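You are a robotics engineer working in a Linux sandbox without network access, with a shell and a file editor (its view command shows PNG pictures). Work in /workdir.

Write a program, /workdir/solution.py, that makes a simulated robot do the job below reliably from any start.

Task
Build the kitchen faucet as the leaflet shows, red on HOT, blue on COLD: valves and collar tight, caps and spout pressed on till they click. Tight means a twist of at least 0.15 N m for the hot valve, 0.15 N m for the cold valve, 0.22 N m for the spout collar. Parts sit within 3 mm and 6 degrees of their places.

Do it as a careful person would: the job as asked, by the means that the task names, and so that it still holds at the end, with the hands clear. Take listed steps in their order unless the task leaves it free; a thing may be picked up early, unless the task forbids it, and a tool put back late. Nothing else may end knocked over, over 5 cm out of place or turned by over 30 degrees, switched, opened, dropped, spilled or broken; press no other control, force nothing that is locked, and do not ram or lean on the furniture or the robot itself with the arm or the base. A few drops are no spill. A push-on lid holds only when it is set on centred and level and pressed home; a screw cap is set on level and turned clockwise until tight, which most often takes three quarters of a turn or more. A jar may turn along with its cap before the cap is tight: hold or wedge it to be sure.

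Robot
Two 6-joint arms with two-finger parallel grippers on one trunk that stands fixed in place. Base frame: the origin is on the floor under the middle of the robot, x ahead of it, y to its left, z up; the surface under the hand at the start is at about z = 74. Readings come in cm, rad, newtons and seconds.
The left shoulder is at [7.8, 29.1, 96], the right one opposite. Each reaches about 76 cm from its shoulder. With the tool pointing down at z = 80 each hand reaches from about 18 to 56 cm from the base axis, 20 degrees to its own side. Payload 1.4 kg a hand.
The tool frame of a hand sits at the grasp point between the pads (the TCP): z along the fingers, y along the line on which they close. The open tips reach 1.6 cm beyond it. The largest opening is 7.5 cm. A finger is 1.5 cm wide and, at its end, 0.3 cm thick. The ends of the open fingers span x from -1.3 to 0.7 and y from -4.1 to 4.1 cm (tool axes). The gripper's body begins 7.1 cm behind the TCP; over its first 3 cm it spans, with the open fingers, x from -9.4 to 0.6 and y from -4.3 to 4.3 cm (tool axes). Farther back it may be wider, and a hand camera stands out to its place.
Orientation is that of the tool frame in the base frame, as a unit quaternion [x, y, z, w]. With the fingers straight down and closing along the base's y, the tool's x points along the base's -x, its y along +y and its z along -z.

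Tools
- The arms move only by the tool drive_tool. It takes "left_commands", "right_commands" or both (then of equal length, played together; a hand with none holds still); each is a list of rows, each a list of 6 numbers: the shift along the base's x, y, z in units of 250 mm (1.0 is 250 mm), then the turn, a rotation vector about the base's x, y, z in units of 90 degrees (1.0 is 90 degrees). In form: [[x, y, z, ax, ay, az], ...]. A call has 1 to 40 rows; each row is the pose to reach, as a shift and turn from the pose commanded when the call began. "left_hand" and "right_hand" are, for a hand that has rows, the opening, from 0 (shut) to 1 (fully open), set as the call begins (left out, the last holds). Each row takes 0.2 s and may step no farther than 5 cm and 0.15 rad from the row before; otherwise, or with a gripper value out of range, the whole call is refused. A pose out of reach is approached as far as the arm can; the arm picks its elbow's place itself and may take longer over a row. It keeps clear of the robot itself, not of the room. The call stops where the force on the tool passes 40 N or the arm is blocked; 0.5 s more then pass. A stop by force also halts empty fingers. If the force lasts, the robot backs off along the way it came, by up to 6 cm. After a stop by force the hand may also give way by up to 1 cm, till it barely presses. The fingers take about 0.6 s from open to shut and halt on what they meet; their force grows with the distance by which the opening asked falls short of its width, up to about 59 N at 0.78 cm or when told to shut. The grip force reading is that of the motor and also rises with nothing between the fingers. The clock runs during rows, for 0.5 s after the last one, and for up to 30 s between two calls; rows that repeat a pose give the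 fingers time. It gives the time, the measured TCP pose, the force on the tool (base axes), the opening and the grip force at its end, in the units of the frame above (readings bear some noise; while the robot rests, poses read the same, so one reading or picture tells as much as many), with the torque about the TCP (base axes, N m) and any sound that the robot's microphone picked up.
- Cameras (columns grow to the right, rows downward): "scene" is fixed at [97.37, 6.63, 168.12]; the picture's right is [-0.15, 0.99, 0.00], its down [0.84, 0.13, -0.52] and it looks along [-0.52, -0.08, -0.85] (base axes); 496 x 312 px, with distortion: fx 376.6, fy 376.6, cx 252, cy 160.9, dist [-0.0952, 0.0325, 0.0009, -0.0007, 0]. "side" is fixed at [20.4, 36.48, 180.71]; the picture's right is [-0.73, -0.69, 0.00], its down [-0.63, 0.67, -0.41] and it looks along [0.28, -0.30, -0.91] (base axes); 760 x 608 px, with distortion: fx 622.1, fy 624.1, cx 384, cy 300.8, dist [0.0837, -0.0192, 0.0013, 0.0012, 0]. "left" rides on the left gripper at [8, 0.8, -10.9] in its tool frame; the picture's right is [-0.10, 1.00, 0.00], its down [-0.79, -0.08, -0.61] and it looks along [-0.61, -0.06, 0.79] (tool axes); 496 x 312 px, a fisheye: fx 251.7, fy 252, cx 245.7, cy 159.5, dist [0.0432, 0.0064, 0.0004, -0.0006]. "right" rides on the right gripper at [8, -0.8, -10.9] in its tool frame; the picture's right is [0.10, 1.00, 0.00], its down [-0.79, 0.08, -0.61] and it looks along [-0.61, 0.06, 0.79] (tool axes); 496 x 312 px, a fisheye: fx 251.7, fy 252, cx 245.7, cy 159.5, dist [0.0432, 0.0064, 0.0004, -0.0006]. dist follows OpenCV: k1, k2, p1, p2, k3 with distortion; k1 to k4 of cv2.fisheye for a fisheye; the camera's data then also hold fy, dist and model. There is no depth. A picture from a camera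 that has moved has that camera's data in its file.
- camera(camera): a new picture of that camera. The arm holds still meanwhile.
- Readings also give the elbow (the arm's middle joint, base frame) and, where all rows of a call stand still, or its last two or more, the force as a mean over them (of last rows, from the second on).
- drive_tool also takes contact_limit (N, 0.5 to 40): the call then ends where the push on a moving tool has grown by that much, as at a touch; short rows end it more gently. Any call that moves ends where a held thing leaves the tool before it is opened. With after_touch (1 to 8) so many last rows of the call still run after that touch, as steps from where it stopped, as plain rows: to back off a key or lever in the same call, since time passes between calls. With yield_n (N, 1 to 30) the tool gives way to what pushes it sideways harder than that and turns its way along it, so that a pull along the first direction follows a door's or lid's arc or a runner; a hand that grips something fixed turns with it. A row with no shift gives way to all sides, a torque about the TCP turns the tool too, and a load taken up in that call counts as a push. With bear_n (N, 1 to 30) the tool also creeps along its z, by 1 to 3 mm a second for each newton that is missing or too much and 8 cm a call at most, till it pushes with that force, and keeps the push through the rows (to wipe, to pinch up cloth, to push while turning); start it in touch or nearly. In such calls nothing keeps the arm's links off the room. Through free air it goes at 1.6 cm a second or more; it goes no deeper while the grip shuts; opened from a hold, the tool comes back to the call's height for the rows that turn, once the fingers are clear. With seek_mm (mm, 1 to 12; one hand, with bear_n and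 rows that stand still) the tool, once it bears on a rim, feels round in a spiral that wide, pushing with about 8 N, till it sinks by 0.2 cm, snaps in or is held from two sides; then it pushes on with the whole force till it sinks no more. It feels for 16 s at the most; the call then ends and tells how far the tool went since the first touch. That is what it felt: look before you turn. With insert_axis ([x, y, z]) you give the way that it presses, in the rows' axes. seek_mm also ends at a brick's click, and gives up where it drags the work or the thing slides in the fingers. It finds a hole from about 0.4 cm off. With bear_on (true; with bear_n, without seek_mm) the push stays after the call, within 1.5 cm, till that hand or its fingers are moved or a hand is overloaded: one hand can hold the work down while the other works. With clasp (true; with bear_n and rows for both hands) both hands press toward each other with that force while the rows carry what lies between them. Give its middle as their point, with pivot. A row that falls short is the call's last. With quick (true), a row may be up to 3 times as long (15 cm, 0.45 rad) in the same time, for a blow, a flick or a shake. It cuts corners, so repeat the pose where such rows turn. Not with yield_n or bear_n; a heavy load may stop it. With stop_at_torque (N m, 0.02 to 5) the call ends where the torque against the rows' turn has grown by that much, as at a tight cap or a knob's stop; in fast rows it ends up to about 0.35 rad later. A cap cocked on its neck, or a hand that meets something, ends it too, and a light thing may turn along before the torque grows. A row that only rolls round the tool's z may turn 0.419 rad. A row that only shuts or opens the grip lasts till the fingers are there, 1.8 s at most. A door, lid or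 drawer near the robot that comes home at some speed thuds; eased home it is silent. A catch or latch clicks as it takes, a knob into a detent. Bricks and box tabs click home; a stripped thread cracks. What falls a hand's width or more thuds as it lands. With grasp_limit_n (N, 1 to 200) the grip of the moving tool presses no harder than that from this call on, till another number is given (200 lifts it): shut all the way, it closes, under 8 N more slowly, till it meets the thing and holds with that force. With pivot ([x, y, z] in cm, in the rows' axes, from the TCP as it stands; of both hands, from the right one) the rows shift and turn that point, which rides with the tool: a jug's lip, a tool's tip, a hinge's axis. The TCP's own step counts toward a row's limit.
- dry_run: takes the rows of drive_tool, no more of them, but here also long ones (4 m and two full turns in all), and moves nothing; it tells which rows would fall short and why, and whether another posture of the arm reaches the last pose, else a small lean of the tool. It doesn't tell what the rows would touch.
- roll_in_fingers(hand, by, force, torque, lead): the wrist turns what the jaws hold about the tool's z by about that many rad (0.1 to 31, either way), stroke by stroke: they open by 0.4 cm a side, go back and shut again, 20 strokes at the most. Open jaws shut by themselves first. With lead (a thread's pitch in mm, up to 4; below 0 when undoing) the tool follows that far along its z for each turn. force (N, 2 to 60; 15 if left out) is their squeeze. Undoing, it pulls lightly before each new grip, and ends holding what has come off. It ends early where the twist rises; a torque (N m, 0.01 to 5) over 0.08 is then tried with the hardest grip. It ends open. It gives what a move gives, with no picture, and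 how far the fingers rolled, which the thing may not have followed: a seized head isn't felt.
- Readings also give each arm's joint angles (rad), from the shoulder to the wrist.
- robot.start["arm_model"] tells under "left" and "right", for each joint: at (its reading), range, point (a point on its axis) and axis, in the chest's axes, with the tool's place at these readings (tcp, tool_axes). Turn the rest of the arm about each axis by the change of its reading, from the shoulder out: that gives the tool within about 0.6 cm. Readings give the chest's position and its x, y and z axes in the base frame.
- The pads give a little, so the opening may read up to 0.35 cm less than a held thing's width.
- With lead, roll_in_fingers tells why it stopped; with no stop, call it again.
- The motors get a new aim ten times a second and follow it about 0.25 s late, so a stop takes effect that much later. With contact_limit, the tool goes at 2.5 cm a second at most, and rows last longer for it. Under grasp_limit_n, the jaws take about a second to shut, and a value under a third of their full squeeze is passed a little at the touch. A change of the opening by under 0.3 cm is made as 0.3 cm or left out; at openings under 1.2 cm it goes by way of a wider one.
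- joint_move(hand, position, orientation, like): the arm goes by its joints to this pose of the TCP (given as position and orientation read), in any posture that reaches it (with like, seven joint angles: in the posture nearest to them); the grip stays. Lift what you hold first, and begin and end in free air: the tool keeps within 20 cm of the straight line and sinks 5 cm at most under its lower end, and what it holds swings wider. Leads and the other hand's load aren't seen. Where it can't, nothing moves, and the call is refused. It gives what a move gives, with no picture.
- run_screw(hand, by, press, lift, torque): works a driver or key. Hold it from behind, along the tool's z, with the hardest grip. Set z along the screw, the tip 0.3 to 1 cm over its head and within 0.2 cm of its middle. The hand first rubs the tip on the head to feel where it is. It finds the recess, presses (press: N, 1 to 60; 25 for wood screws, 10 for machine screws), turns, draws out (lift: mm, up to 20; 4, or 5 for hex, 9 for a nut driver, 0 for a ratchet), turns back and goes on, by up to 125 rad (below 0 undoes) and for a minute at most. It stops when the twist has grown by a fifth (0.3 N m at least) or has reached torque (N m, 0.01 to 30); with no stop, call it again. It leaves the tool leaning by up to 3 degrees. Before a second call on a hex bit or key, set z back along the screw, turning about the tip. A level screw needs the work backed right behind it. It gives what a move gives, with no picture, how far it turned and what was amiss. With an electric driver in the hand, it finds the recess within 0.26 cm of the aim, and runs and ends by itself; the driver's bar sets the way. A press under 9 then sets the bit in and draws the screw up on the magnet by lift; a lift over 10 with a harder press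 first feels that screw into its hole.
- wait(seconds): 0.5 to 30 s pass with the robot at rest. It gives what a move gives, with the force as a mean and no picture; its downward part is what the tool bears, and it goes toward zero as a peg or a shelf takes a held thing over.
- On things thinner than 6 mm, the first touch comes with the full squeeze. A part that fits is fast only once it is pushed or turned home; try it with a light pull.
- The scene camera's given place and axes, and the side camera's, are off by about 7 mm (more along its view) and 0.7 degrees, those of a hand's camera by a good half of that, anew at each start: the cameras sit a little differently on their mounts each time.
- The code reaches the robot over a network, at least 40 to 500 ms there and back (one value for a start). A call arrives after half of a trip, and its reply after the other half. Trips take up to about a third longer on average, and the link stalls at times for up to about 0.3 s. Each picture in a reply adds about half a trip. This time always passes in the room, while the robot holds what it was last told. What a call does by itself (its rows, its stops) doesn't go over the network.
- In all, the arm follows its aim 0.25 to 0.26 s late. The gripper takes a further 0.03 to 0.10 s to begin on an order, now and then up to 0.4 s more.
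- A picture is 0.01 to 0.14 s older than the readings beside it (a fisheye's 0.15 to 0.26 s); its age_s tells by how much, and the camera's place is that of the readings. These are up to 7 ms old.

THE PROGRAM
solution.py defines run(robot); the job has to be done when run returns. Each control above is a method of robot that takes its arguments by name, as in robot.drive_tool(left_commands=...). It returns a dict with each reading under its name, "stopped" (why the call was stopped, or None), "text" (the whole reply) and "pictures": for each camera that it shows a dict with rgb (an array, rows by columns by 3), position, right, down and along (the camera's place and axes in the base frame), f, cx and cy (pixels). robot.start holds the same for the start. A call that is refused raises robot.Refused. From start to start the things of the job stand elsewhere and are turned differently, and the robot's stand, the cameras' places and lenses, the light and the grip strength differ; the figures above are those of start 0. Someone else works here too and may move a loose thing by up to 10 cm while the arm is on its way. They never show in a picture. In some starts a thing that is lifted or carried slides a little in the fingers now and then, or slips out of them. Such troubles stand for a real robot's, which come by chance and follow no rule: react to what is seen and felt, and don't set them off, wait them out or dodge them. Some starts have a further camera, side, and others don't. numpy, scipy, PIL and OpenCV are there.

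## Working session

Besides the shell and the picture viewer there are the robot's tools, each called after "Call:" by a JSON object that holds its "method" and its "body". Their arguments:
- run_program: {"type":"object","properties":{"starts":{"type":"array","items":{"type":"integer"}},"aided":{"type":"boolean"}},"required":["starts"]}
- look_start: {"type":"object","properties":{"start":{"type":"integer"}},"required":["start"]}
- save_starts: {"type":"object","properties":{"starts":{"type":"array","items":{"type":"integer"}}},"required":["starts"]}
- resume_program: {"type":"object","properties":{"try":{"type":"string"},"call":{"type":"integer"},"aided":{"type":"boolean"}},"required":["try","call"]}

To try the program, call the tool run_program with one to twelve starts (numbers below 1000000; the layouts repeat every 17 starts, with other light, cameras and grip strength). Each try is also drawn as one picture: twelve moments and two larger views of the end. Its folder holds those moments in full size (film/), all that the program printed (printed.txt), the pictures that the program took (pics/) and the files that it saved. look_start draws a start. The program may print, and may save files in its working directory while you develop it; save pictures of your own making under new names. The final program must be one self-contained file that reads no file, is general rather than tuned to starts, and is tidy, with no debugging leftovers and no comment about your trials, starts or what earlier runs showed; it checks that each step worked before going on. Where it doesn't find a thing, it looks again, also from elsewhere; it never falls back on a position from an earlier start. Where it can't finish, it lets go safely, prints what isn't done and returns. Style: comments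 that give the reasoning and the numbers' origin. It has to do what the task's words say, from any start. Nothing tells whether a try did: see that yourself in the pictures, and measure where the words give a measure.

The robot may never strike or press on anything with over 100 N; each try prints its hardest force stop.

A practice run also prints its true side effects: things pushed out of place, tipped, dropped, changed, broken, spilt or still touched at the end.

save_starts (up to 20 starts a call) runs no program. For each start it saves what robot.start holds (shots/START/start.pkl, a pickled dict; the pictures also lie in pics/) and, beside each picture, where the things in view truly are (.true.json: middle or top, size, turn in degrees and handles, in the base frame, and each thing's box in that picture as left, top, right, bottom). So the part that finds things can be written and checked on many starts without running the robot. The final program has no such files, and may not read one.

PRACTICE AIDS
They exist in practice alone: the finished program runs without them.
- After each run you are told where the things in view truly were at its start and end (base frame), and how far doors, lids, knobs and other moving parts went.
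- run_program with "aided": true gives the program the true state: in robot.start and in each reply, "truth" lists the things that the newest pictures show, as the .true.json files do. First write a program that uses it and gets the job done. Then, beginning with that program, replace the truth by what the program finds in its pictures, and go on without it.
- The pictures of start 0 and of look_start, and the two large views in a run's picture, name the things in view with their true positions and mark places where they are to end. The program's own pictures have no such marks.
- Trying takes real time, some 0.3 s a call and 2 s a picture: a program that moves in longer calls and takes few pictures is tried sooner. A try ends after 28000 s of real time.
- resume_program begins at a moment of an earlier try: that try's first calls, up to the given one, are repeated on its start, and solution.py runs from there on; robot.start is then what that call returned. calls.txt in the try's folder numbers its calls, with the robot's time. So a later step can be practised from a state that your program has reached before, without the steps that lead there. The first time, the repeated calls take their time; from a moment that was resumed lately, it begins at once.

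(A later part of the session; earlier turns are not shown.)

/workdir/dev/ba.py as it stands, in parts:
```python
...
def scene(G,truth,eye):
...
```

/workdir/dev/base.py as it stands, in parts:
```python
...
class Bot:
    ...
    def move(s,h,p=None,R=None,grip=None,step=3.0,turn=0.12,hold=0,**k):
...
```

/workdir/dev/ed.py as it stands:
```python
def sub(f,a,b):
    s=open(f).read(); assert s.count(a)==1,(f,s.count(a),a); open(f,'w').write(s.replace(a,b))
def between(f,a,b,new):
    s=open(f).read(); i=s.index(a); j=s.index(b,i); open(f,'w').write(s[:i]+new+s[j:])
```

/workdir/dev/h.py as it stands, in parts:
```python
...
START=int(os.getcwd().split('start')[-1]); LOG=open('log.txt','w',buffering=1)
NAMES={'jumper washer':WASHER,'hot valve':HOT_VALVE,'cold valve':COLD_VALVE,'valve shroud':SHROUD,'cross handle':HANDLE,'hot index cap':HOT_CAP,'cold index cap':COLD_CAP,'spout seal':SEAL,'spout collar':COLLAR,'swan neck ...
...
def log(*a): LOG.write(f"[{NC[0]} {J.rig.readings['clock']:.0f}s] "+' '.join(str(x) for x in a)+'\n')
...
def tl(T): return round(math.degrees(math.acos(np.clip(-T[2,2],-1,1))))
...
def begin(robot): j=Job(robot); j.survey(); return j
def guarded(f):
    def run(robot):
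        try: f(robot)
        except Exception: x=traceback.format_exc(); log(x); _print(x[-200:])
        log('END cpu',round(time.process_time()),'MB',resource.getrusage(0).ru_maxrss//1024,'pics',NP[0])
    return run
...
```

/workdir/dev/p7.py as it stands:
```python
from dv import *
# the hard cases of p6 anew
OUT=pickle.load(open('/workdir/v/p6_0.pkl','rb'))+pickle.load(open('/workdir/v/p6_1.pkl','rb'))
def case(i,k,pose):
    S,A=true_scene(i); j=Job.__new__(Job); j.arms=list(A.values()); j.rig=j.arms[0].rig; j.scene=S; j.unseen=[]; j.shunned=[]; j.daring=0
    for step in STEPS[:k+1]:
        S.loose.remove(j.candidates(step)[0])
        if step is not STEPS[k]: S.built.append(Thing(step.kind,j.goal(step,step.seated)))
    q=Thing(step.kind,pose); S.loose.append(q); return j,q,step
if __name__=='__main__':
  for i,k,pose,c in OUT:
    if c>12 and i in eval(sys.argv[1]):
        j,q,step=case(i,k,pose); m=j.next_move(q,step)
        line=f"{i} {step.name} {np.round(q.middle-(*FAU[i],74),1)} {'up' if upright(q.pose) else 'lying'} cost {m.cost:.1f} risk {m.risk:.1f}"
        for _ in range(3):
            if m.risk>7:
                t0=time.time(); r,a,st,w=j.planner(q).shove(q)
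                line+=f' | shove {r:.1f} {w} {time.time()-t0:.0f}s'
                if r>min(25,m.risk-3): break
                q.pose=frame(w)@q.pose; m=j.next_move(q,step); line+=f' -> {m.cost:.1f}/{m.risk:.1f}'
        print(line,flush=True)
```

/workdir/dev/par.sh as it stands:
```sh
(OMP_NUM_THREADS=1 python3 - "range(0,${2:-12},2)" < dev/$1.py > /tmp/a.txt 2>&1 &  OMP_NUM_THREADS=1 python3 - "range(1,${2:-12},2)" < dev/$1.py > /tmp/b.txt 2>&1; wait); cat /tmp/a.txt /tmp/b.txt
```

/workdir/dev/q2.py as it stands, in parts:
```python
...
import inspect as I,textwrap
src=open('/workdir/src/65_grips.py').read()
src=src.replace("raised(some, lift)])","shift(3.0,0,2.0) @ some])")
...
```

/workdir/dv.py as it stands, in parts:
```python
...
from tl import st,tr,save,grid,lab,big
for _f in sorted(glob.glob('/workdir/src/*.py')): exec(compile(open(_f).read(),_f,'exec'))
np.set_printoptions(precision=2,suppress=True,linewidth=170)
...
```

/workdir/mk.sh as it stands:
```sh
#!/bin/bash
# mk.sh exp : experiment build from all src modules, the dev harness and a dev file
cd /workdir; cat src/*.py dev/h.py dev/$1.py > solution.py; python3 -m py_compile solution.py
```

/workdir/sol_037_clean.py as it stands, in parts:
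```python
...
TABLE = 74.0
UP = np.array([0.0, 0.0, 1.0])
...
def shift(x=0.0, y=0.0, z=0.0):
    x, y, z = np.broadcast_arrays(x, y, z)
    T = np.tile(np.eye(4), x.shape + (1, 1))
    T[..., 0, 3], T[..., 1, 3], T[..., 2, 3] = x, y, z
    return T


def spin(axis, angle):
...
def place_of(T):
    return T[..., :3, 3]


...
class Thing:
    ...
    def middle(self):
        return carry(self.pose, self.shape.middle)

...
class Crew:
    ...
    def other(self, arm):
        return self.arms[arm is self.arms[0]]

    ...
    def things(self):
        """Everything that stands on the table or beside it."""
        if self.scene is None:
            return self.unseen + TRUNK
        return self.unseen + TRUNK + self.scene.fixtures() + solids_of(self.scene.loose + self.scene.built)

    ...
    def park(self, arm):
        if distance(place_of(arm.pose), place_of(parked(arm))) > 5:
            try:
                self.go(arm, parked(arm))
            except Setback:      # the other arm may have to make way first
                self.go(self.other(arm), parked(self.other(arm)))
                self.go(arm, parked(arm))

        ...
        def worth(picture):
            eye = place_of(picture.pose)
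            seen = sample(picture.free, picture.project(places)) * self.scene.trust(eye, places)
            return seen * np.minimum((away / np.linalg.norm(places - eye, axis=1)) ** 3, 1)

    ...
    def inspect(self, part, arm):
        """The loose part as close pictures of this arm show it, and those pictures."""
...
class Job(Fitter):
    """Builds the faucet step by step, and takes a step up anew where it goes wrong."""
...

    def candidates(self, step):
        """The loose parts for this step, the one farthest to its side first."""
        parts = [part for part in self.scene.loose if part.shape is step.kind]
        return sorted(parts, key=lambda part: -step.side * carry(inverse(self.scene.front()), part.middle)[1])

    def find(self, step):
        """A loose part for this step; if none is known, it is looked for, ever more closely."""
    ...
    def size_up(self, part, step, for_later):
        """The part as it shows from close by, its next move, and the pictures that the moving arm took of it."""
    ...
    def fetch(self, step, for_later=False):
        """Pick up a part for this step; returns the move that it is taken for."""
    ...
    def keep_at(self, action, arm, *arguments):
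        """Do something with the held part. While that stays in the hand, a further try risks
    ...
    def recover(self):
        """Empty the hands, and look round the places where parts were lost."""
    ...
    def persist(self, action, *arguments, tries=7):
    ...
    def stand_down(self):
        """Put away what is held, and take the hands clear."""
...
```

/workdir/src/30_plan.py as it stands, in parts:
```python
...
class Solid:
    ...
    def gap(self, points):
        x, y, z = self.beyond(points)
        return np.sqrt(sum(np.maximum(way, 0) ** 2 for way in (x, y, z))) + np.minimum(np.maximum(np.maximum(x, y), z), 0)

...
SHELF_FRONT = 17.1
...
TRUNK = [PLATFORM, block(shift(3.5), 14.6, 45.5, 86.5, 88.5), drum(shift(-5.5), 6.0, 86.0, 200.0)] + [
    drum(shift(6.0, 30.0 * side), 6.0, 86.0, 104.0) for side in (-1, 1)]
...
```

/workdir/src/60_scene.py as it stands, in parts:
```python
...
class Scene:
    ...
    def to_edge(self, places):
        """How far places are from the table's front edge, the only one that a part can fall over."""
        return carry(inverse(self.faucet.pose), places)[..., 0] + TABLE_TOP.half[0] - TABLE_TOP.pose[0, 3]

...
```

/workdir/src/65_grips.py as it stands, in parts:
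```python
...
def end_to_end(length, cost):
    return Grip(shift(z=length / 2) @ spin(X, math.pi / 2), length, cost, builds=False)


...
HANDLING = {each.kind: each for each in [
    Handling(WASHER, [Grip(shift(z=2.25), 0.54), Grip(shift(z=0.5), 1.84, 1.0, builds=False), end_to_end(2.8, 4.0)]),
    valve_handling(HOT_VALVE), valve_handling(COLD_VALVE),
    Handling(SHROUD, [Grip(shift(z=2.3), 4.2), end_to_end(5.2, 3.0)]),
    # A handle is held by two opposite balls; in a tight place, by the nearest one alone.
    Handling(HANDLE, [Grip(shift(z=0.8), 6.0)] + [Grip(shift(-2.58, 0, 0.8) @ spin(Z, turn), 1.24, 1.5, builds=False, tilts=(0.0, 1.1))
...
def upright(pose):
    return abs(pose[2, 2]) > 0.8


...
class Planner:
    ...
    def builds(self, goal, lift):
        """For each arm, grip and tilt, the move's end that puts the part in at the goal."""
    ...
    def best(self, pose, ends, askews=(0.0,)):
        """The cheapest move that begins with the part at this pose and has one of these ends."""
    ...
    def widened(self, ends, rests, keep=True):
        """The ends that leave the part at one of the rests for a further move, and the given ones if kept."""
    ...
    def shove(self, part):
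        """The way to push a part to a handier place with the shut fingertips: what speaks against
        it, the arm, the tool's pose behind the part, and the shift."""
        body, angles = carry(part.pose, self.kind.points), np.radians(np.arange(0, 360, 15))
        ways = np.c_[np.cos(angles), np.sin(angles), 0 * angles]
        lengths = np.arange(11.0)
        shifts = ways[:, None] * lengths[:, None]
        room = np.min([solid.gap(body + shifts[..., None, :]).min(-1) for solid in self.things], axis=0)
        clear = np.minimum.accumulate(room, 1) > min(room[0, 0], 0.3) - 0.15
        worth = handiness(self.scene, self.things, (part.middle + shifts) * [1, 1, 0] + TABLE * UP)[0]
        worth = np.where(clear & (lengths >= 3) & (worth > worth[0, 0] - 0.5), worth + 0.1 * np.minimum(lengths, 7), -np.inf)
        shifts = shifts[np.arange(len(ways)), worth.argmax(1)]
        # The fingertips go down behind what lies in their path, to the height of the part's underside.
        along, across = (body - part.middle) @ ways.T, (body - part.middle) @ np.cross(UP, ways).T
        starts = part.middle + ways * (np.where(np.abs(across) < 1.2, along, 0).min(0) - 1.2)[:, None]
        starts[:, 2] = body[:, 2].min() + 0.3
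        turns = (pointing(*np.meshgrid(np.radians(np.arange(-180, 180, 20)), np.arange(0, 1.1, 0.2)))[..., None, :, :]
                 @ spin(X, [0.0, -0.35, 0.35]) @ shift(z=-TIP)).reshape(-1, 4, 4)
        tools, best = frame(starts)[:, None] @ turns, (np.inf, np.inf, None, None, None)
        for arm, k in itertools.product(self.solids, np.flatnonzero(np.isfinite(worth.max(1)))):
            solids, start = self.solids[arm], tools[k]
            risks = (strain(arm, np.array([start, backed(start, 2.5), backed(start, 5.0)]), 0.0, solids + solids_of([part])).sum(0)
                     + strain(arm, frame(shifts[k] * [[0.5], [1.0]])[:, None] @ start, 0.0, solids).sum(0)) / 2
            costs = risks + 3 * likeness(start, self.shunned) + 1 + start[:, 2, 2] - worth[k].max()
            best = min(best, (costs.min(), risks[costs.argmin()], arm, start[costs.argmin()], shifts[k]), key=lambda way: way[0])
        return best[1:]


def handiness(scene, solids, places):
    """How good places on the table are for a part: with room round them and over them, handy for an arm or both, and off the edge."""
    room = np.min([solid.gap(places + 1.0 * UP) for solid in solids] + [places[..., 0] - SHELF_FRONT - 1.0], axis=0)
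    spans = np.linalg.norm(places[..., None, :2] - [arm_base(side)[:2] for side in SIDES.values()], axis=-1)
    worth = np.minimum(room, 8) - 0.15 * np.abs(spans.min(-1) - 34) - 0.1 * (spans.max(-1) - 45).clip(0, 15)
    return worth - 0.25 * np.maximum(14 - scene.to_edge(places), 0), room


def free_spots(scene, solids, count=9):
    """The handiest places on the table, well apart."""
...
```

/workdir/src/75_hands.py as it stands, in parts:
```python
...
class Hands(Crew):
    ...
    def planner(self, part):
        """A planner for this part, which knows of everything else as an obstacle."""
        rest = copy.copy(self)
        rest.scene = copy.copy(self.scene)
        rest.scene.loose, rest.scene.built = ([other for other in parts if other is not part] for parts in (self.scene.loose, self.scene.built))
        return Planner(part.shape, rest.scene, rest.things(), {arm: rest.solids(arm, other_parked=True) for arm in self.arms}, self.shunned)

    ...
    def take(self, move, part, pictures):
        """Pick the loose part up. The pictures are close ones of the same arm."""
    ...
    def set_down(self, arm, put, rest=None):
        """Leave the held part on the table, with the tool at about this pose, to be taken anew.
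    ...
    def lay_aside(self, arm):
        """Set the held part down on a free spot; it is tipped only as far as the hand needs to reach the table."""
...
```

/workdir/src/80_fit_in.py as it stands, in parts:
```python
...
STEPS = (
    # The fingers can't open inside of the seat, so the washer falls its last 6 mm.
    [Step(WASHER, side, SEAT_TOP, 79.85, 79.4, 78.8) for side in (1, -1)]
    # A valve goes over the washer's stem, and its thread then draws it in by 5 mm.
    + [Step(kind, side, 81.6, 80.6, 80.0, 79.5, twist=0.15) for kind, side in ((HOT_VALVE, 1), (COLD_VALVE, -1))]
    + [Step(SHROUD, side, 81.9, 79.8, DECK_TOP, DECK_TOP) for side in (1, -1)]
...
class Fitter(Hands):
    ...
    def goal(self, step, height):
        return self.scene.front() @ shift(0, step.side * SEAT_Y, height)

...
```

```bash
cd /workdir && python3 - <<'E'
exec(open('dev/ed.py').read())
f='src/65_grips.py'
sub(f,''', end_to_end(2.8, 4.0)]),''',''']),''')
sub(f,'''(worth > worth[0, 0] - 0.5)''','''(worth > worth[0, 0] + 0.5)''')
E
cat > dev/g10.py <<'E'
# parts are laid near the shelf and fetched back
RNG=np.random.default_rng(START)
def tru(kind): return [(t['centre'],t['tilt']) for t in TRUTH[0] if NAMES.get(t['name']) is kind]
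def test(robot):
    j=begin(robot); MAXWHOLE[0]=0
    steps=[STEPS[10]]+[STEPS[k] for k in RNG.choice([0,2,4,8,11,6],3,replace=False)]
    for step in steps:
      try:
        log('STEP',step.name); j.current=step; j.daring=0
        part=j.find(step); part,move,pics=j.size_up(part,step,False); P=j.planner(part); kind=step.kind
        ends=P.builds(j.goal(step,step.release),2.5)
        spots=free_spots(j.scene,P.things); ends=P.widened(ends,[shift(*s) for s in spots[:4]])
        rests=[]
        for _ in range(200):
            x,y=RNG.uniform(16.5,19),RNG.uniform(-28,28); r=kind.rests[1] if len(kind.rests)>1 and not upright(part.pose) else kind.rests[0]
            T=shift(x,y,TABLE)@spin(Z,RNG.uniform(0,6.28))@r; m=np.array([[x,y,75.]])
            if j.scene.to_edge(m)[0]>kind.size+0.7 and min(s.gap(m)[0] for s in P.things[len(TRUNK):])>5.5+kind.size/2: rests.append(T)
            if len(rests)>2: break
        P.RESTAGING=-10
        ask=(0.0,) if upright(part.pose) else np.radians([0,15,-15,30,-30])
        m=P.best(part.pose,P.widened(ends,rests,keep=False),ask)
        if m.arm is None: log('dev: no way to lay it there',len(rests)); continue
        if m.arm is not move.arm: part,pics=j.inspect(part,m.arm); P=j.planner(part); P.RESTAGING=-10; m=P.best(part.pose,P.widened(ends,rests,keep=False),ask)
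        log('dev lay',kind.name,m.arm.name,'grip',HANDLING[kind].grips.index(m.grip),'cost',round(m.cost,1),'rest',place_of(m.rest),'tilt',tl(m.pick),tl(m.put))
        j.park(j.other(m.arm)); j.take(m,part,[p for p in pics if p.arm is m.arm]); j.set_down(m.arm,m.put,m.rest)
        laid=j.scene.loose[-1]; j.candidates=lambda step: [q for q in j.scene.loose if q.shape is kind and q.middle[0]<22][:1] or Job.candidates(j,step)
        def back():
            mv=j.fetch(step)
            if mv.rest is None: j.lay_aside(mv.arm); j.recover()
            else: j.keep_at(j.set_down,mv.arm,mv.put,mv.rest); j.inspect(j.scene.loose[-1],mv.arm)
        j.persist(back,tries=3); log('dev OK',kind.name,tru(kind))
      except (Setback,Defeat) as e:
        log('dev FAIL',e)
        try: j.recover()
        except (Setback,Defeat): pass
      j.__dict__.pop('candidates',None)
    j.stand_down()
run=guarded(test)
E
./mk.sh g10; ls v/cache*.pkl | sed 's/.*cache//;s/.pkl//' | sort -n | tr '\n' ' '; grep -n -A6 "def to_edge" src/60_scene.py; sh dev/par.sh p7 17 | cut -c1-220
```

```text
0 1 2 3 4 5 6 7 8 10 17 18 21 23 25 26 27 28 29 30 31 32 33 34 35 36 37 38 39 40 41 42 43 46 51 52 53 54 55 56 57 58 59 60 61 62 63 64 65 66 67 68 69 70 71 72 73 74 75 76 77 78 79 80 81 82 83 84 85 86 87 88 89 90 91 92 93 94 95 96 97 98 99 100 101 102 103 104 105 106 107 108 109 110 163:    def to_edge(self, places):
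164-        """How far places are from the table's front edge, the only one that a part can fall over."""
165-        return carry(inverse(self.faucet.pose), places)[..., 0] + TABLE_TOP.half[0] - TABLE_TOP.pose[0, 3]
166-
167-    def hazard(self, places):
168-        """What speaks against carrying a part along these places. A part that falls bounces and
169-        rolls off by about half its fall, which can take it over the edge or into a nook."""
0 hot cap [ 6.7 -7.2  0.8] up cost 132.7 risk 115.0 | shove 66.5 [ -0. -10.   0.] 1s
0 seal [-0.1 -0.3  4.6] up cost 5.4 risk 0.6
2 cold cap [-6.  -3.6  1. ] lying cost inf risk inf | shove 0.6 [-2.59  9.66  0.  ] 1s -> 2.4/0.8
6 hot washer [ 6.8 16.2  0.6] lying cost 13.1 risk 1.9
6 hot washer [ 3.6 36.9  0.6] lying cost 13.9 risk 2.8
6 hot washer [ 8.8 14.4  0.6] lying cost 13.5 risk 2.2
8 hot washer [-13.1  17.3   0.6] lying cost 13.6 risk 1.9
8 hot cap [-6.7  7.6  0.7] up cost 19.2 risk 17.7 | shove 12.9 [-5.66  5.66  0.  ] 1s -> 0.0/0.0
8 cold cap [14.6  3.   0.8] up cost 19.4 risk 0.4
8 collar [7.  6.3 2.4] up cost 88.5 risk 80.9 | shove 0.8 [ 3.5  -6.06  0.  ] 1s -> 4.2/0.4
12 cold washer [-10.7  13.1   0.6] lying cost 14.0 risk 2.8
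12 cold cap [ 7.5 13.6  0.7] up cost 12.8 risk 11.1 | shove 1.4 [0. 4. 0.] 1s -> 0.6/0.1
14 hot cap [ 6.1 -6.2  1. ] lying cost 12.2 risk 4.7
16 cold washer [ 6.4 -4.4  0.6] lying cost inf risk inf | shove 19.0 [2.59 9.66 0.  ] 1s -> 12.5/1.7
16 hot cap [11.6 -3.   0.7] up cost 24.2 risk 23.1 | shove 42.4 [ 0. 10.  0.] 0s
1 hot washer [19.9 30.1  0.6] lying cost 13.8 risk 1.6
3 cold cap [-5.9 -5.2  0.7] up cost 89.5 risk 89.4 | shove 2.9 [-2.59  9.66  0.  ] 1s -> 0.3/0.1
5 hot washer [-6.9 13.9  0.6] lying cost 13.0 risk 2.3
5 cold valve [-6.5 -1.8  1.3] lying cost inf risk inf | shove 0.3 [-2.59  9.66  0.  ] 1s -> 2.3/0.6
5 cold cap [  3.9 -12.4   3.9] up cost 118.9 risk 101.4 | shove 0.9 [-5.   -8.66  0.  ] 1s -> 4.6/0.0
5 cold cap [ 7.3 -9.9  1. ] lying cost 12.7 risk 8.5 | shove 9.6 [-0. -8.  0.] 1s
7 hot washer [-2.8 16.6  0.6] lying cost inf risk inf | shove 20.8 [-7.  0.  0.] 0s -> 9.9/4.6
9 seal [11.6 -2.7  0.2] up cost 35.9 risk 33.2 | shove inf None 0s
13 hot washer [-16.   17.5   0.6] lying cost 13.0 risk 2.4
13 cold washer [8.2 7.7 0.6] lying cost 12.8 risk 2.1
15 cold cap [ -6.  -12.9   0.8] up cost 21.0 risk 11.1 | shove 0.1 [-0. -9.  0.] 1s -> 7.0/0.6
```

```bash
cd /workdir && cat > /tmp/x.py <<'E'
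import sys; sys.argv=['', '[9,16,0]']
exec(open('/workdir/dev/p7.py').read())
E
sed -i 's#/workdir/src/\*.py#/workdir/src_old13/*.py#' dv.py; python3 - < /tmp/x.py; sed -i 's#/workdir/src_old13/\*.py#/workdir/src/*.py#' dv.py; grep -n "src" dv.py | head -3; cat src/60_scene.py
```

```text
0 hot cap [ 6.7 -7.2  0.8] up cost 132.7 risk 115.0 | shove 66.5 [ -0. -10.   0.] 1s
0 seal [-0.1 -0.3  4.6] up cost 36.8 risk 36.2 | shove inf None 0s
16 cold washer [ 6.4 -4.4  0.6] lying cost inf risk inf | shove 19.0 [2.59 9.66 0.  ] 1s -> 12.5/1.7
16 hot cap [11.6 -3.   0.7] up cost 24.2 risk 23.1 | shove 18.2 [-0.78 -2.9   0.  ] 1s -> 8.1/6.9
9 seal [11.6 -2.7  0.2] up cost 35.9 risk 33.2 | shove 18.0 [-0.78 -2.9   0.  ] 1s -> 4.2/1.5
1:# dev helpers on top of the src modules
4:for _f in sorted(glob.glob('/workdir/src/*.py')): exec(compile(open(_f).read(),_f,'exec'))


# ------------------------------------------------------------------ the scene

# The faucet is screwed to the table, so the table's edges, the walls at its left and back and
# the counter at its right, with the groceries on that, are measured from it.
TABLE_TOP = block(shift(7.0), 34.5, 48.5, 70.0, TABLE)
SURROUNDINGS = [block(shift(y=69.5), 80, 20, 0, 200), block(shift(63.0), 20, 80, 0, 200),
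                block(shift(y=-69.5), 80, 20, 0, 92), block(shift(y=-77.0), 80, 20, 0, 112)]
FAUCET_STEPS = [block(np.eye(4), 5, 15, TABLE, BLOCK_TOP), DECK]
FAUCET_PIPES = [drum(pipe.pose, pipe.corners[1, 0], DECK_TOP, pipe.corners[:, 1].max()) for pipe in PIPES]
FAUCET_BRACKETS = block(np.eye(4), 1.3, 17.6, TABLE, 75.0)
BOARD_TOP = 75.0
SOCKET = shift(6.4, -3.0)
SPOUT_BOARD = [block(np.eye(4), 10, 7.5, TABLE, BOARD_TOP), drum(SOCKET, 1.5, BOARD_TOP, 77.2),
               block(shift(-5.8, 4.3), 2.3, 1.5, BOARD_TOP, 75.6)]
VALVE_BOARD = [block(np.eye(4), 4, 7, TABLE, BOARD_TOP)] + [drum(shift(y=y), 0.3, BOARD_TOP, 76.4) for y in (-3.5, 3.5)]
# The leaflet is an A3 sheet that leans back from its lower edge.
LEAFLET_LEAN = math.radians(27)
LEAFLET = Solid(shift(z=TABLE) @ spin(Y, LEAFLET_LEAN) @ shift(4.0, 0, 14.85), (4.0, 21.0, 14.85))
UNDER_LEAFLET = [block(shift(15.0), 15, 21, 0, 1), block(shift(18.0), 12, 23, 0, 1)]      # with its struts
LEAFLET_PATTERN = np.concatenate(
    [patch(0, 20.5, TABLE + up, TOP, -0.25, at=(up * math.tan(LEAFLET_LEAN) + 0.3, 0)) for up in (0.5, 2.0, 4.0, 8.0)]
    + [patch(0.75, 20.5, TABLE, TOP, 0.7, at=(-1.25, 0))]
    + [patch(0.5, 0.75, TABLE + 0.5, TOP, 0.15, at=(0.5, y)) for y in (-22.25, 22.25)])
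HALF_TURN = np.radians(np.arange(-90, 90, 3))


def over(solids, places, margin=0.0):
    """Which places (x, y) lie over or under one of the solids, or within margin of that."""
    points = np.concatenate([places[..., :2], 0 * places[..., :1]], -1)
    result = np.zeros(places.shape[:-1], bool)
    for solid in solids:
        result |= Solid(solid.pose, (*solid.half[:2], 1000), solid.is_round).gap(points) < margin
    return result


def board_pattern(board):
    half_x, half_y = board[0].half[:2]
    return np.r_[patch(half_x - 0.25, half_y - 0.25, BOARD_TOP, WOOD, 1.0),
                 patch(half_x + 1.5, half_y + 1.5, BOARD_TOP, WOOD, -0.8, hole=(half_x + 0.4, half_y + 0.4))]


def facing_side(picture, pose, radius, heights):
    """Pixels of the side that a round thing at this pose turns to the camera, a row for each height."""
    facing = heading(carry(inverse(pose), place_of(picture.pose))) + np.linspace(-0.9, 0.9, 21)
    side = np.stack(np.broadcast_arrays(radius * np.cos(facing), radius * np.sin(facing), np.c_[heights]), -1)
    return picture.project(carry(pose, side))


def band_colour(valve):
    """How red (above 0) or blue (below 0) the pictures of its fits show a valve's band."""
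    shares = [sample(fit.picture.materials, facing_side(fit.picture, fit.pose, 0.97, [2.85, 3.05, 3.25])).reshape(-1, PALE + 1)
              for fit in valve.fits]
    better_half = np.sort(shares, 1)[:, 32:].mean((0, 1))
    return better_half[RED] - better_half[BLUE]


def true_to_colour(part):
    """How far, from 0 to 1, the pictures of its fits bear out a part's colour where its edges can't
    tell: the valves differ only by their bands, and a brass seat has the outline of a chrome shroud."""
    kind = part.shape
    if part.fits and kind in (HOT_VALVE, COLD_VALVE):
        return ramp(band_colour(part) * (1 if kind is HOT_VALVE else -1), -0.05, 0.08)
    if part.fits and kind in PARTS and kind not in COLOURS:
        shares = [sample(fit.picture.materials, fit.picture.project(carry(fit.pose, kind.points)))[:, BRASS] for fit in part.fits]
        return 1 - ramp(np.mean(shares), 0.15, 0.3)
    return 1.0


def evidence(part):
    """What speaks for a fitted part against the same part end over end: the edges that were
    found, less half of those that are usual. A collar also has to be rough at its knurled foot,
    and is less likely to have landed on its head."""
    total = sum(fit.count * (fit.support - part.shape.usual / 2) for fit in part.fits)
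    for fit in part.fits if part.shape is COLLAR else []:
        light = np.log(sample(fit.picture.smooth, facing_side(fit.picture, fit.pose, 1.65, np.arange(0.3, 4.55, 0.1))).mean(-1) + 20)
        rough = np.abs(light[2:] - light[:-2]) + 0.005
        total += 12 * (math.log(rough[:16].mean() / rough[-16:].mean()) - (part.pose[2, 2] < -0.8))
    return total


class Scene:
    """Where the faucet, the boards, the leaflet and the parts are."""

    def __init__(self, faucet_pose):
        self.faucet, self.hot_is_left = Thing(FAUCET, faucet_pose), True
        self.spout_board = self.valve_board = self.leaflet = None
        self.loose, self.built = [], []
        self.lost = []       # parts that have gone from where they were last known to be
        self.phantoms = []   # parts that a closer look didn't bear out

    def find_hot_side(self, pictures):
        """A band round its middle marks each seat: red the HOT one, blue the COLD. It shows in slanting views."""
        redness = {1: [], -1: []}
        for picture, side in itertools.product(pictures, redness):
            seat = self.faucet.pose @ shift(y=side * SEAT_Y, z=BAND_HEIGHT)
            pixels = facing_side(picture, seat, 1.6, [-0.15, 0.0, 0.15])
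            if unit(place_of(picture.pose) - place_of(seat))[2] < 0.92 and sample(picture.free, pixels).min() > 0.5:
                red, _, blue = np.log(sample(picture.smooth, pixels) + 4).mean((0, 1))
                redness[side].append(red - blue)
        if not all(redness.values()):
            raise Setback("the HOT and COLD marks weren't seen")
        self.hot_is_left = np.median(redness[1]) > np.median(redness[-1])

    def front(self):
        """The faucet's frame, turned so that HOT is toward y and the spout toward -x."""
        return self.faucet.pose @ spin(Z, 0.0 if self.hot_is_left else math.pi)

    def whole(self):
        """The faucet with the parts that are built in."""
        parts = [Thing(part.shape, inverse(self.faucet.pose) @ part.pose) for part in self.built]
        return Thing(Shape(FAUCET.pieces + parts, FAUCET.middle, FAUCET.size), self.faucet.pose)

    def missing(self):
        """The kinds of the parts that are neither built in nor known to be somewhere."""
        return list((Counter(PARTS) - Counter(part.shape for part in self.loose + self.built)).elements())

    def doubt(self, part, faulty=False):
        """Give up a loose part that a closer look doesn't bear out; it has been moved, or was never there."""
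        self.loose.remove(part)
        self.lost.append(part)
        # A poor find, or one on the faucet's chrome, mustn't be taken for the part again and again.
        if faulty or 0 < part.rating < 0.8 or np.any(self.ground(carry(part.pose, part.shape.body)) > TABLE):
            self.phantoms.append(part)

    def rested(self, part):
        """The part tilted into its nearest rest, unless it leans on something."""
        axis = part.pose[:3, 2]
        lean = min((math.acos(rest[2, 2]) - math.acos(np.clip(axis[2], -1, 1)) for rest in part.shape.rests), key=abs)
        if abs(lean) < 0.15 and part.shape is not SPOUT and np.ptp(self.ground(carry(part.pose, part.shape.body))) == 0:
            part.pose = frame(part.middle, lean * unit(np.cross(UP, axis))) @ shift(*-part.middle) @ part.pose
        return part

    def on_faucet(self, solids):
        return placed(self.faucet.pose, solids)

    def fixtures(self):
        return (self.on_faucet(FAUCET_STEPS + FAUCET_PIPES + [FAUCET_BRACKETS] + SURROUNDINGS) + placed(self.leaflet, [LEAFLET])
                + placed(self.spout_board, SPOUT_BOARD) + placed(self.valve_board, VALVE_BOARD))

    def hiding(self):
        """The larger things that a part may be hidden behind."""
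        return (self.on_faucet(FAUCET_STEPS + FAUCET_PIPES) + placed(self.leaflet, [LEAFLET])
                + placed(self.spout_board, SPOUT_BOARD[1:2]) + [PLATFORM] + self.built)

    def trust(self, eye, points):
        """Hidden points tell nothing; those seen against anything but the table or a board, little."""
        ground = eye + (points - eye) * ((eye[2] - TABLE) / (eye[2] - points[:, 2:]))
        calm = over(self.on_faucet([TABLE_TOP]), ground, -0.5) & ~hidden(eye, ground, self.hiding())
        trust = np.ones(len(points))
        trust[~calm] = 0.15 * ~hidden(eye, points[~calm], self.hiding())
        return trust

    def ground(self, places, margin=0.0):
        """The height of what a part would rest on at these places, or within margin of them."""
        height = np.full(places.shape[:-1], TABLE)
        for solid in (placed(self.spout_board, SPOUT_BOARD[:1]) + placed(self.valve_board, VALVE_BOARD[:1])
                      + self.on_faucet(FAUCET_STEPS)):
            height[over([solid], places, margin)] = solid.pose[2, 3] + solid.half[2]
        return height

    def to_edge(self, places):
        """How far places are from the table's front edge, the only one that a part can fall over."""
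        return carry(inverse(self.faucet.pose), places)[..., 0] + TABLE_TOP.half[0] - TABLE_TOP.pose[0, 3]

    def hazard(self, places):
        """What speaks against carrying a part along these places. A part that falls bounces and
        rolls off by about half its fall, which can take it over the edge or into a nook."""
        stray = 2.0 + 0.45 * np.maximum(places[1:, 2] - TABLE, 0)
        steps = np.linalg.norm(np.diff(places, axis=0), axis=1) + 0.5
        return np.average(np.exp(-self.to_edge(places[1:]) / stray) + 0.02 * stray, weights=steps) + 0.001 * steps.sum()

    def table_span(self):
        return carry(self.faucet.pose, [(-29, -50, 0), (32, 50, 0)])[:, :2]

    def find_boards(self, pictures, least):
        """Find the boards anew where their patterns score at least that; in full view they score about 0.85.
        Returns the overview of the table, and which of its places the leaflet may be at."""
        steps = self.on_faucet(FAUCET_STEPS)
        view = Overview(pictures, *self.table_span(), trust=lambda eye, points: ~hidden(eye, points, steps))
        free = over(self.on_faucet([TABLE_TOP]), view.grid, -3) & ~over(steps, view.grid, 3)
        self.spout_board = view.best(board_pattern(SPOUT_BOARD), HALF_TURN, free, least, self.spout_board)
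        free &= ~over(placed(self.spout_board, SPOUT_BOARD), view.grid, 3)
        self.valve_board = view.best(board_pattern(VALVE_BOARD), HALF_TURN, free, least, self.valve_board)
        return view, free & over(self.on_faucet([block(shift(26.0), 20, 50, 0, 1)]), view.grid)

    def find_fixtures(self, pictures):
        view, free = self.find_boards(pictures, 0.5)
        self.leaflet = view.best(LEAFLET_PATTERN, HALF_TURN / 2, free, 0.6, self.leaflet)

    def guesses(self, pictures, kinds, span, most):
        """Parts at rest in the places whose colours suit each kind best."""
        view = Overview(pictures, *span, ground=self.ground, trust=self.trust)
        table = self.on_faucet([TABLE_TOP])
        anywhere = over(table, view.grid, 0.5) & ~over(self.on_faucet(FAUCET_PIPES), view.grid, 0.5)
        anywhere &= np.min([np.linalg.norm(view.grid - arm_base(side)[:2], axis=-1) for side in SIDES.values()], axis=0) < 72
        # The faucet's metal and the table's edges suit many a pattern.
        anywhere = anywhere * np.where(over(self.on_faucet([DECK, FAUCET_BRACKETS]), view.grid, 1.0) | ~over(table, view.grid, -1.0), 0.5, 1.0)
        guesses = []
        for kind in dict.fromkeys(kinds):
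            # The leaflet's edge looks like chrome, but no part's middle comes that close to it.
            odds = anywhere * ~over(placed(self.leaflet, UNDER_LEAFLET), view.grid, 0.4 * np.ptp(kind.body[:, 1]))
            for rest, pattern in kind.patterns:
                yaws = kind.yaws(rest)
                scores = np.array([view.match(pattern, yaw) for yaw in yaws]) * odds
                best = scores.max(0)
                peaks = np.argwhere((best == ndimage.maximum_filter(best, 17)) & (best > 0.08))
                for i, j in sorted(peaks.tolist(), key=lambda peak: -best[tuple(peak)])[:most]:
                    place = shift(*view.grid[i, j], view.ground[i, j]) @ spin(Z, yaws[scores[:, i, j].argmax()])
                    guesses.append(Thing(kind, place @ rest))
        if SPOUT in kinds and self.spout_board is not None:     # its chrome hardly shows, but its socket is known
            guesses += [Thing(SPOUT, self.spout_board @ spin(Z, yaw) @ raised(SOCKET, BOARD_TOP)) for yaw in (0, math.pi)]
        return guesses

    def strays(self, pictures, kinds):
        """Coloured parts that lie on the faucet or lean against it in any way. Seen from all round,
        only the room that they fill has their colours in every picture. Random poses are strewn
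        over that room, and shaken till they fill it best."""
        whole, dice, strays = self.whole(), np.random.default_rng(0), []
        rim = carry(spin(Z, np.arange(12) * math.pi / 6), [(1.0, 0, 1.0), (1.0, 0, -3.0)]).reshape(-1, 3)      # with the mirror image
        known = [carry(pipe.pose, rim * (pipe.half + 0.15)) for pipe in self.on_faucet(FAUCET_PIPES)]
        known += [carry(part.pose, part.shape.points) for part in self.built + self.loose]
        low, high = carry(self.faucet.pose, [(-12, -22, TABLE), (12, 22, TABLE + 13)])
        view = Overview([picture.without(known) for picture in pictures], low[:2], high[:2], doubt=0.7, trust=lambda eye, points: (
            ~hidden(eye, points, [whole]) * (np.linalg.norm(points - eye, axis=1) / 30) ** 3))      # near or far, all count alike
        room = np.stack(np.meshgrid(*map(np.arange, low, high, [CELL] * 3), indexing="ij"), -1)
        shares, filled = np.stack([view.layer(height) for height in room[0, 0, :, 2]], 2), whole.contains(room)

        def cells(poses, points):
            return tuple(np.clip(np.round((carry(poses, points) - low) / CELL).astype(int), 0, np.array(filled.shape) - 1).T)

        for kind in [kind for kind in dict.fromkeys(kinds) if kind in COLOURS]:
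            hull = shares[..., COLOURS[kind]].sum(-1) ** 4 * ~filled + 1e-9
            worth = hull - 2 * filled
            inner = dice.choice(kind.points, 120) - kind.middle
            outer = inner + 0.9 * unit(dice.normal(size=inner.shape))
            outer = outer[np.linalg.norm(outer[:, None] + kind.middle - kind.points, axis=-1).min(1) > 0.6]
            poses = frame(dice.choice(room.reshape(-1, 3), 8000, p=hull.ravel() / hull.sum()), dice.normal(0, 2, (8000, 3)))
            scores = np.full(len(poses), -np.inf)
            for count, step in zip(np.geomspace(len(poses), 500, 50).astype(int), np.geomspace(0.6, 0.15, 50)):
                kept = np.argsort(-scores)[:count]
                tried = poses[kept] @ frame(dice.normal(0, step / 1.5, (count, 3)), dice.normal(0, step / kind.size, (count, 3)))
                new = worth[cells(tried, inner)].mean(0) - 0.7 * hull[cells(tried, outer)].mean(0)
                poses, scores = np.where((new > scores[kept])[:, None, None], tried, poses[kept]), np.maximum(new, scores[kept])
            ends = carry(poses, [(0, 0, -kind.size), (0, 0, kind.size)])
            for _ in range(16):      # the edges will tell which of the best is right
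                if scores.max() > 0.04:
                    stray = Thing(kind, poses[scores.argmax()] @ shift(*-kind.middle))
                    strays.append(stray.located(pictures, spread_of(0.4, 0.2), self.hiding()))
                    scores[np.linalg.norm(ends - ends[scores.argmax()], axis=-1).max(1) < 0.5 * kind.size] = 0
        return strays

    def examined(self, guess, pictures):
        """The guess as the three pictures that show it best make it out, with a rating of about
        1 if it is right and under 0.6 if it is wrong."""
        kind, hiding = guess.shape, self.hiding()
        points = carry(guess.pose, kind.body[::len(kind.body) // 40])
        shares = [(sample(p.free, p.project(points)) * ~hidden(place_of(p.pose), points, hiding)).mean() for p in pictures]
        worth = np.square(shares) / [distance(place_of(p.pose), guess.middle) for p in pictures]
        pictures = [pictures[k] for k in np.argsort(worth)[::-1][:3] if worth[k] > 0.4 * max(worth)]
        shifts, turns = (0.6, 0.6, 0.15), (0.03, 0.03, 0.15)
        ends = [end.located(pictures, spread_of(shifts, turns), hiding) for end in [guess, guess.flipped()][:1 + kind.reversible]
                if pictures and end.fit(pictures[0], shifts, turns, hiding).support > 0.45 * kind.usual]
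        if not ends:
            return guess
        part = max(ends, key=evidence)
        if self.ground(points, 1.0).max() > TABLE and part.support > 0.3 * kind.usual:      # it may lean on something
            leaning = part.located(pictures, spread_of(0.4, 0.2), hiding)
            body = carry(leaning.pose, kind.points)
            sunk = (self.ground(body) - body[:, 2]).max()
            if sunk > 0.15:      # pictures from one side say little about its distance
                leaning = Thing(kind, raised(leaning.pose, sunk)).located(pictures, spread_of((0.6, 0.6, 0.1), 0.1), hiding)
            part = leaning if leaning.support > (0.95 if sunk > 0.3 else 1.05) * part.support else part
        part.rating = part.support / kind.usual * min(2.5 * max(shares), 1.0)      # a few edges are easily matched
        part.rating *= true_to_colour(part)
        part.rating *= 0.8 ** sum(other.shape is kind and distance(other.middle, part.middle) < 2.5 for other in self.phantoms)
        return self.rested(part)

    def find_parts(self, pictures, span, least=0.55, strays=()):
        """Add the best rated parts of the missing kinds to the loose ones, no two in one place."""
        parts = [self.examined(guess, pictures) for guess in self.guesses(pictures, self.missing(), span, 6) + list(strays)]
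        for part in sorted(parts, key=lambda part: -part.rating):
            if part.rating > least and part.shape in self.missing() and not any(overlap(part, other) for other in self.built):
                rivals = [other for other in self.loose if overlap(part, other)]
                if all(other.shape is not part.shape and other.rating < part.rating for other in rivals):
                    self.loose = [other for other in self.loose if other not in rivals] + [part]
        self.lost = [part for part in self.lost if part.shape in self.missing()]


def overlap(one, two):
    """Whether two parts would fill the same room."""
    return any(b.contains(carry(a.pose, a.shape.body[::7])).mean() > 0.08 for a, b in ((one, two), (two, one))) \
        or distance(one.middle, two.middle) < 1.2
```

```bash
cd /workdir && python3 - <<'E'
exec(open('dev/ed.py').read())
f='src/65_grips.py'
between(f,'''        worth = handiness(self.scene, self.things, (part.middle''','''        shifts = shifts[np.arange''','''        ends = (part.middle + shifts) * [1, 1, 0] + TABLE * UP
        worth = handiness(self.scene, self.things, ends)[0] + 0.1 * np.minimum(lengths, 7)
        worth[~clear | (lengths < 3) | (ends[..., 0] < SHELF_FRONT + 4.0)] = -np.inf      # from under the shelf there is no way back
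''')
E
sed -n '/def shove/,/return best/p' src/65_grips.py; python3 - < /tmp/x.py; ./mk.sh g10
```

```text
    def shove(self, part):
        """The way to push a part to a handier place with the shut fingertips: what speaks against
        it, the arm, the tool's pose behind the part, and the shift."""
        body, angles = carry(part.pose, self.kind.points), np.radians(np.arange(0, 360, 15))
        ways = np.c_[np.cos(angles), np.sin(angles), 0 * angles]
        lengths = np.arange(11.0)
        shifts = ways[:, None] * lengths[:, None]
        room = np.min([solid.gap(body + shifts[..., None, :]).min(-1) for solid in self.things], axis=0)
        clear = np.minimum.accumulate(room, 1) > min(room[0, 0], 0.3) - 0.15
        ends = (part.middle + shifts) * [1, 1, 0] + TABLE * UP
        worth = handiness(self.scene, self.things, ends)[0] + 0.1 * np.minimum(lengths, 7)
        worth[~clear | (lengths < 3) | (ends[..., 0] < SHELF_FRONT + 4.0)] = -np.inf      # from under the shelf there is no way back
        shifts = shifts[np.arange(len(ways)), worth.argmax(1)]
        # The fingertips go down behind what lies in their path, to the height of the part's underside.
        along, across = (body - part.middle) @ ways.T, (body - part.middle) @ np.cross(UP, ways).T
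        starts = part.middle + ways * (np.where(np.abs(across) < 1.2, along, 0).min(0) - 1.2)[:, None]
        starts[:, 2] = body[:, 2].min() + 0.3
        turns = (pointing(*np.meshgrid(np.radians(np.arange(-180, 180, 20)), np.arange(0, 1.1, 0.2)))[..., None, :, :]
                 @ spin(X, [0.0, -0.35, 0.35]) @ shift(z=-TIP)).reshape(-1, 4, 4)
        tools, best = frame(starts)[:, None] @ turns, (np.inf, np.inf, None, None, None)
        for arm, k in itertools.product(self.solids, np.flatnonzero(np.isfinite(worth.max(1)))):
            solids, start = self.solids[arm], tools[k]
            risks = (strain(arm, np.array([start, backed(start, 2.5), backed(start, 5.0)]), 0.0, solids + solids_of([part])).sum(0)
                     + strain(arm, frame(shifts[k] * [[0.5], [1.0]])[:, None] @ start, 0.0, solids).sum(0)) / 2
            costs = risks + 3 * likeness(start, self.shunned) + 1 + start[:, 2, 2] - worth[k].max()
            best = min(best, (costs.min(), risks[costs.argmin()], arm, start[costs.argmin()], shifts[k]), key=lambda way: way[0])
        return best[1:]
0 hot cap [ 6.7 -7.2  0.8] up cost 132.7 risk 115.0 | shove 66.5 [ -0. -10.   0.] 1s
0 seal [-0.1 -0.3  4.6] up cost 5.4 risk 0.6
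16 cold washer [ 6.4 -4.4  0.6] lying cost inf risk inf | shove 19.0 [2.59 9.66 0.  ] 1s -> 12.5/1.7
16 hot cap [11.6 -3.   0.7] up cost 24.2 risk 23.1 | shove 18.2 [-0.78 -2.9   0.  ] 1s -> 8.1/6.9
9 seal [11.6 -2.7  0.2] up cost 35.9 risk 33.2 | shove 18.0 [-0.78 -2.9   0.  ] 1s -> 4.2/1.5
```

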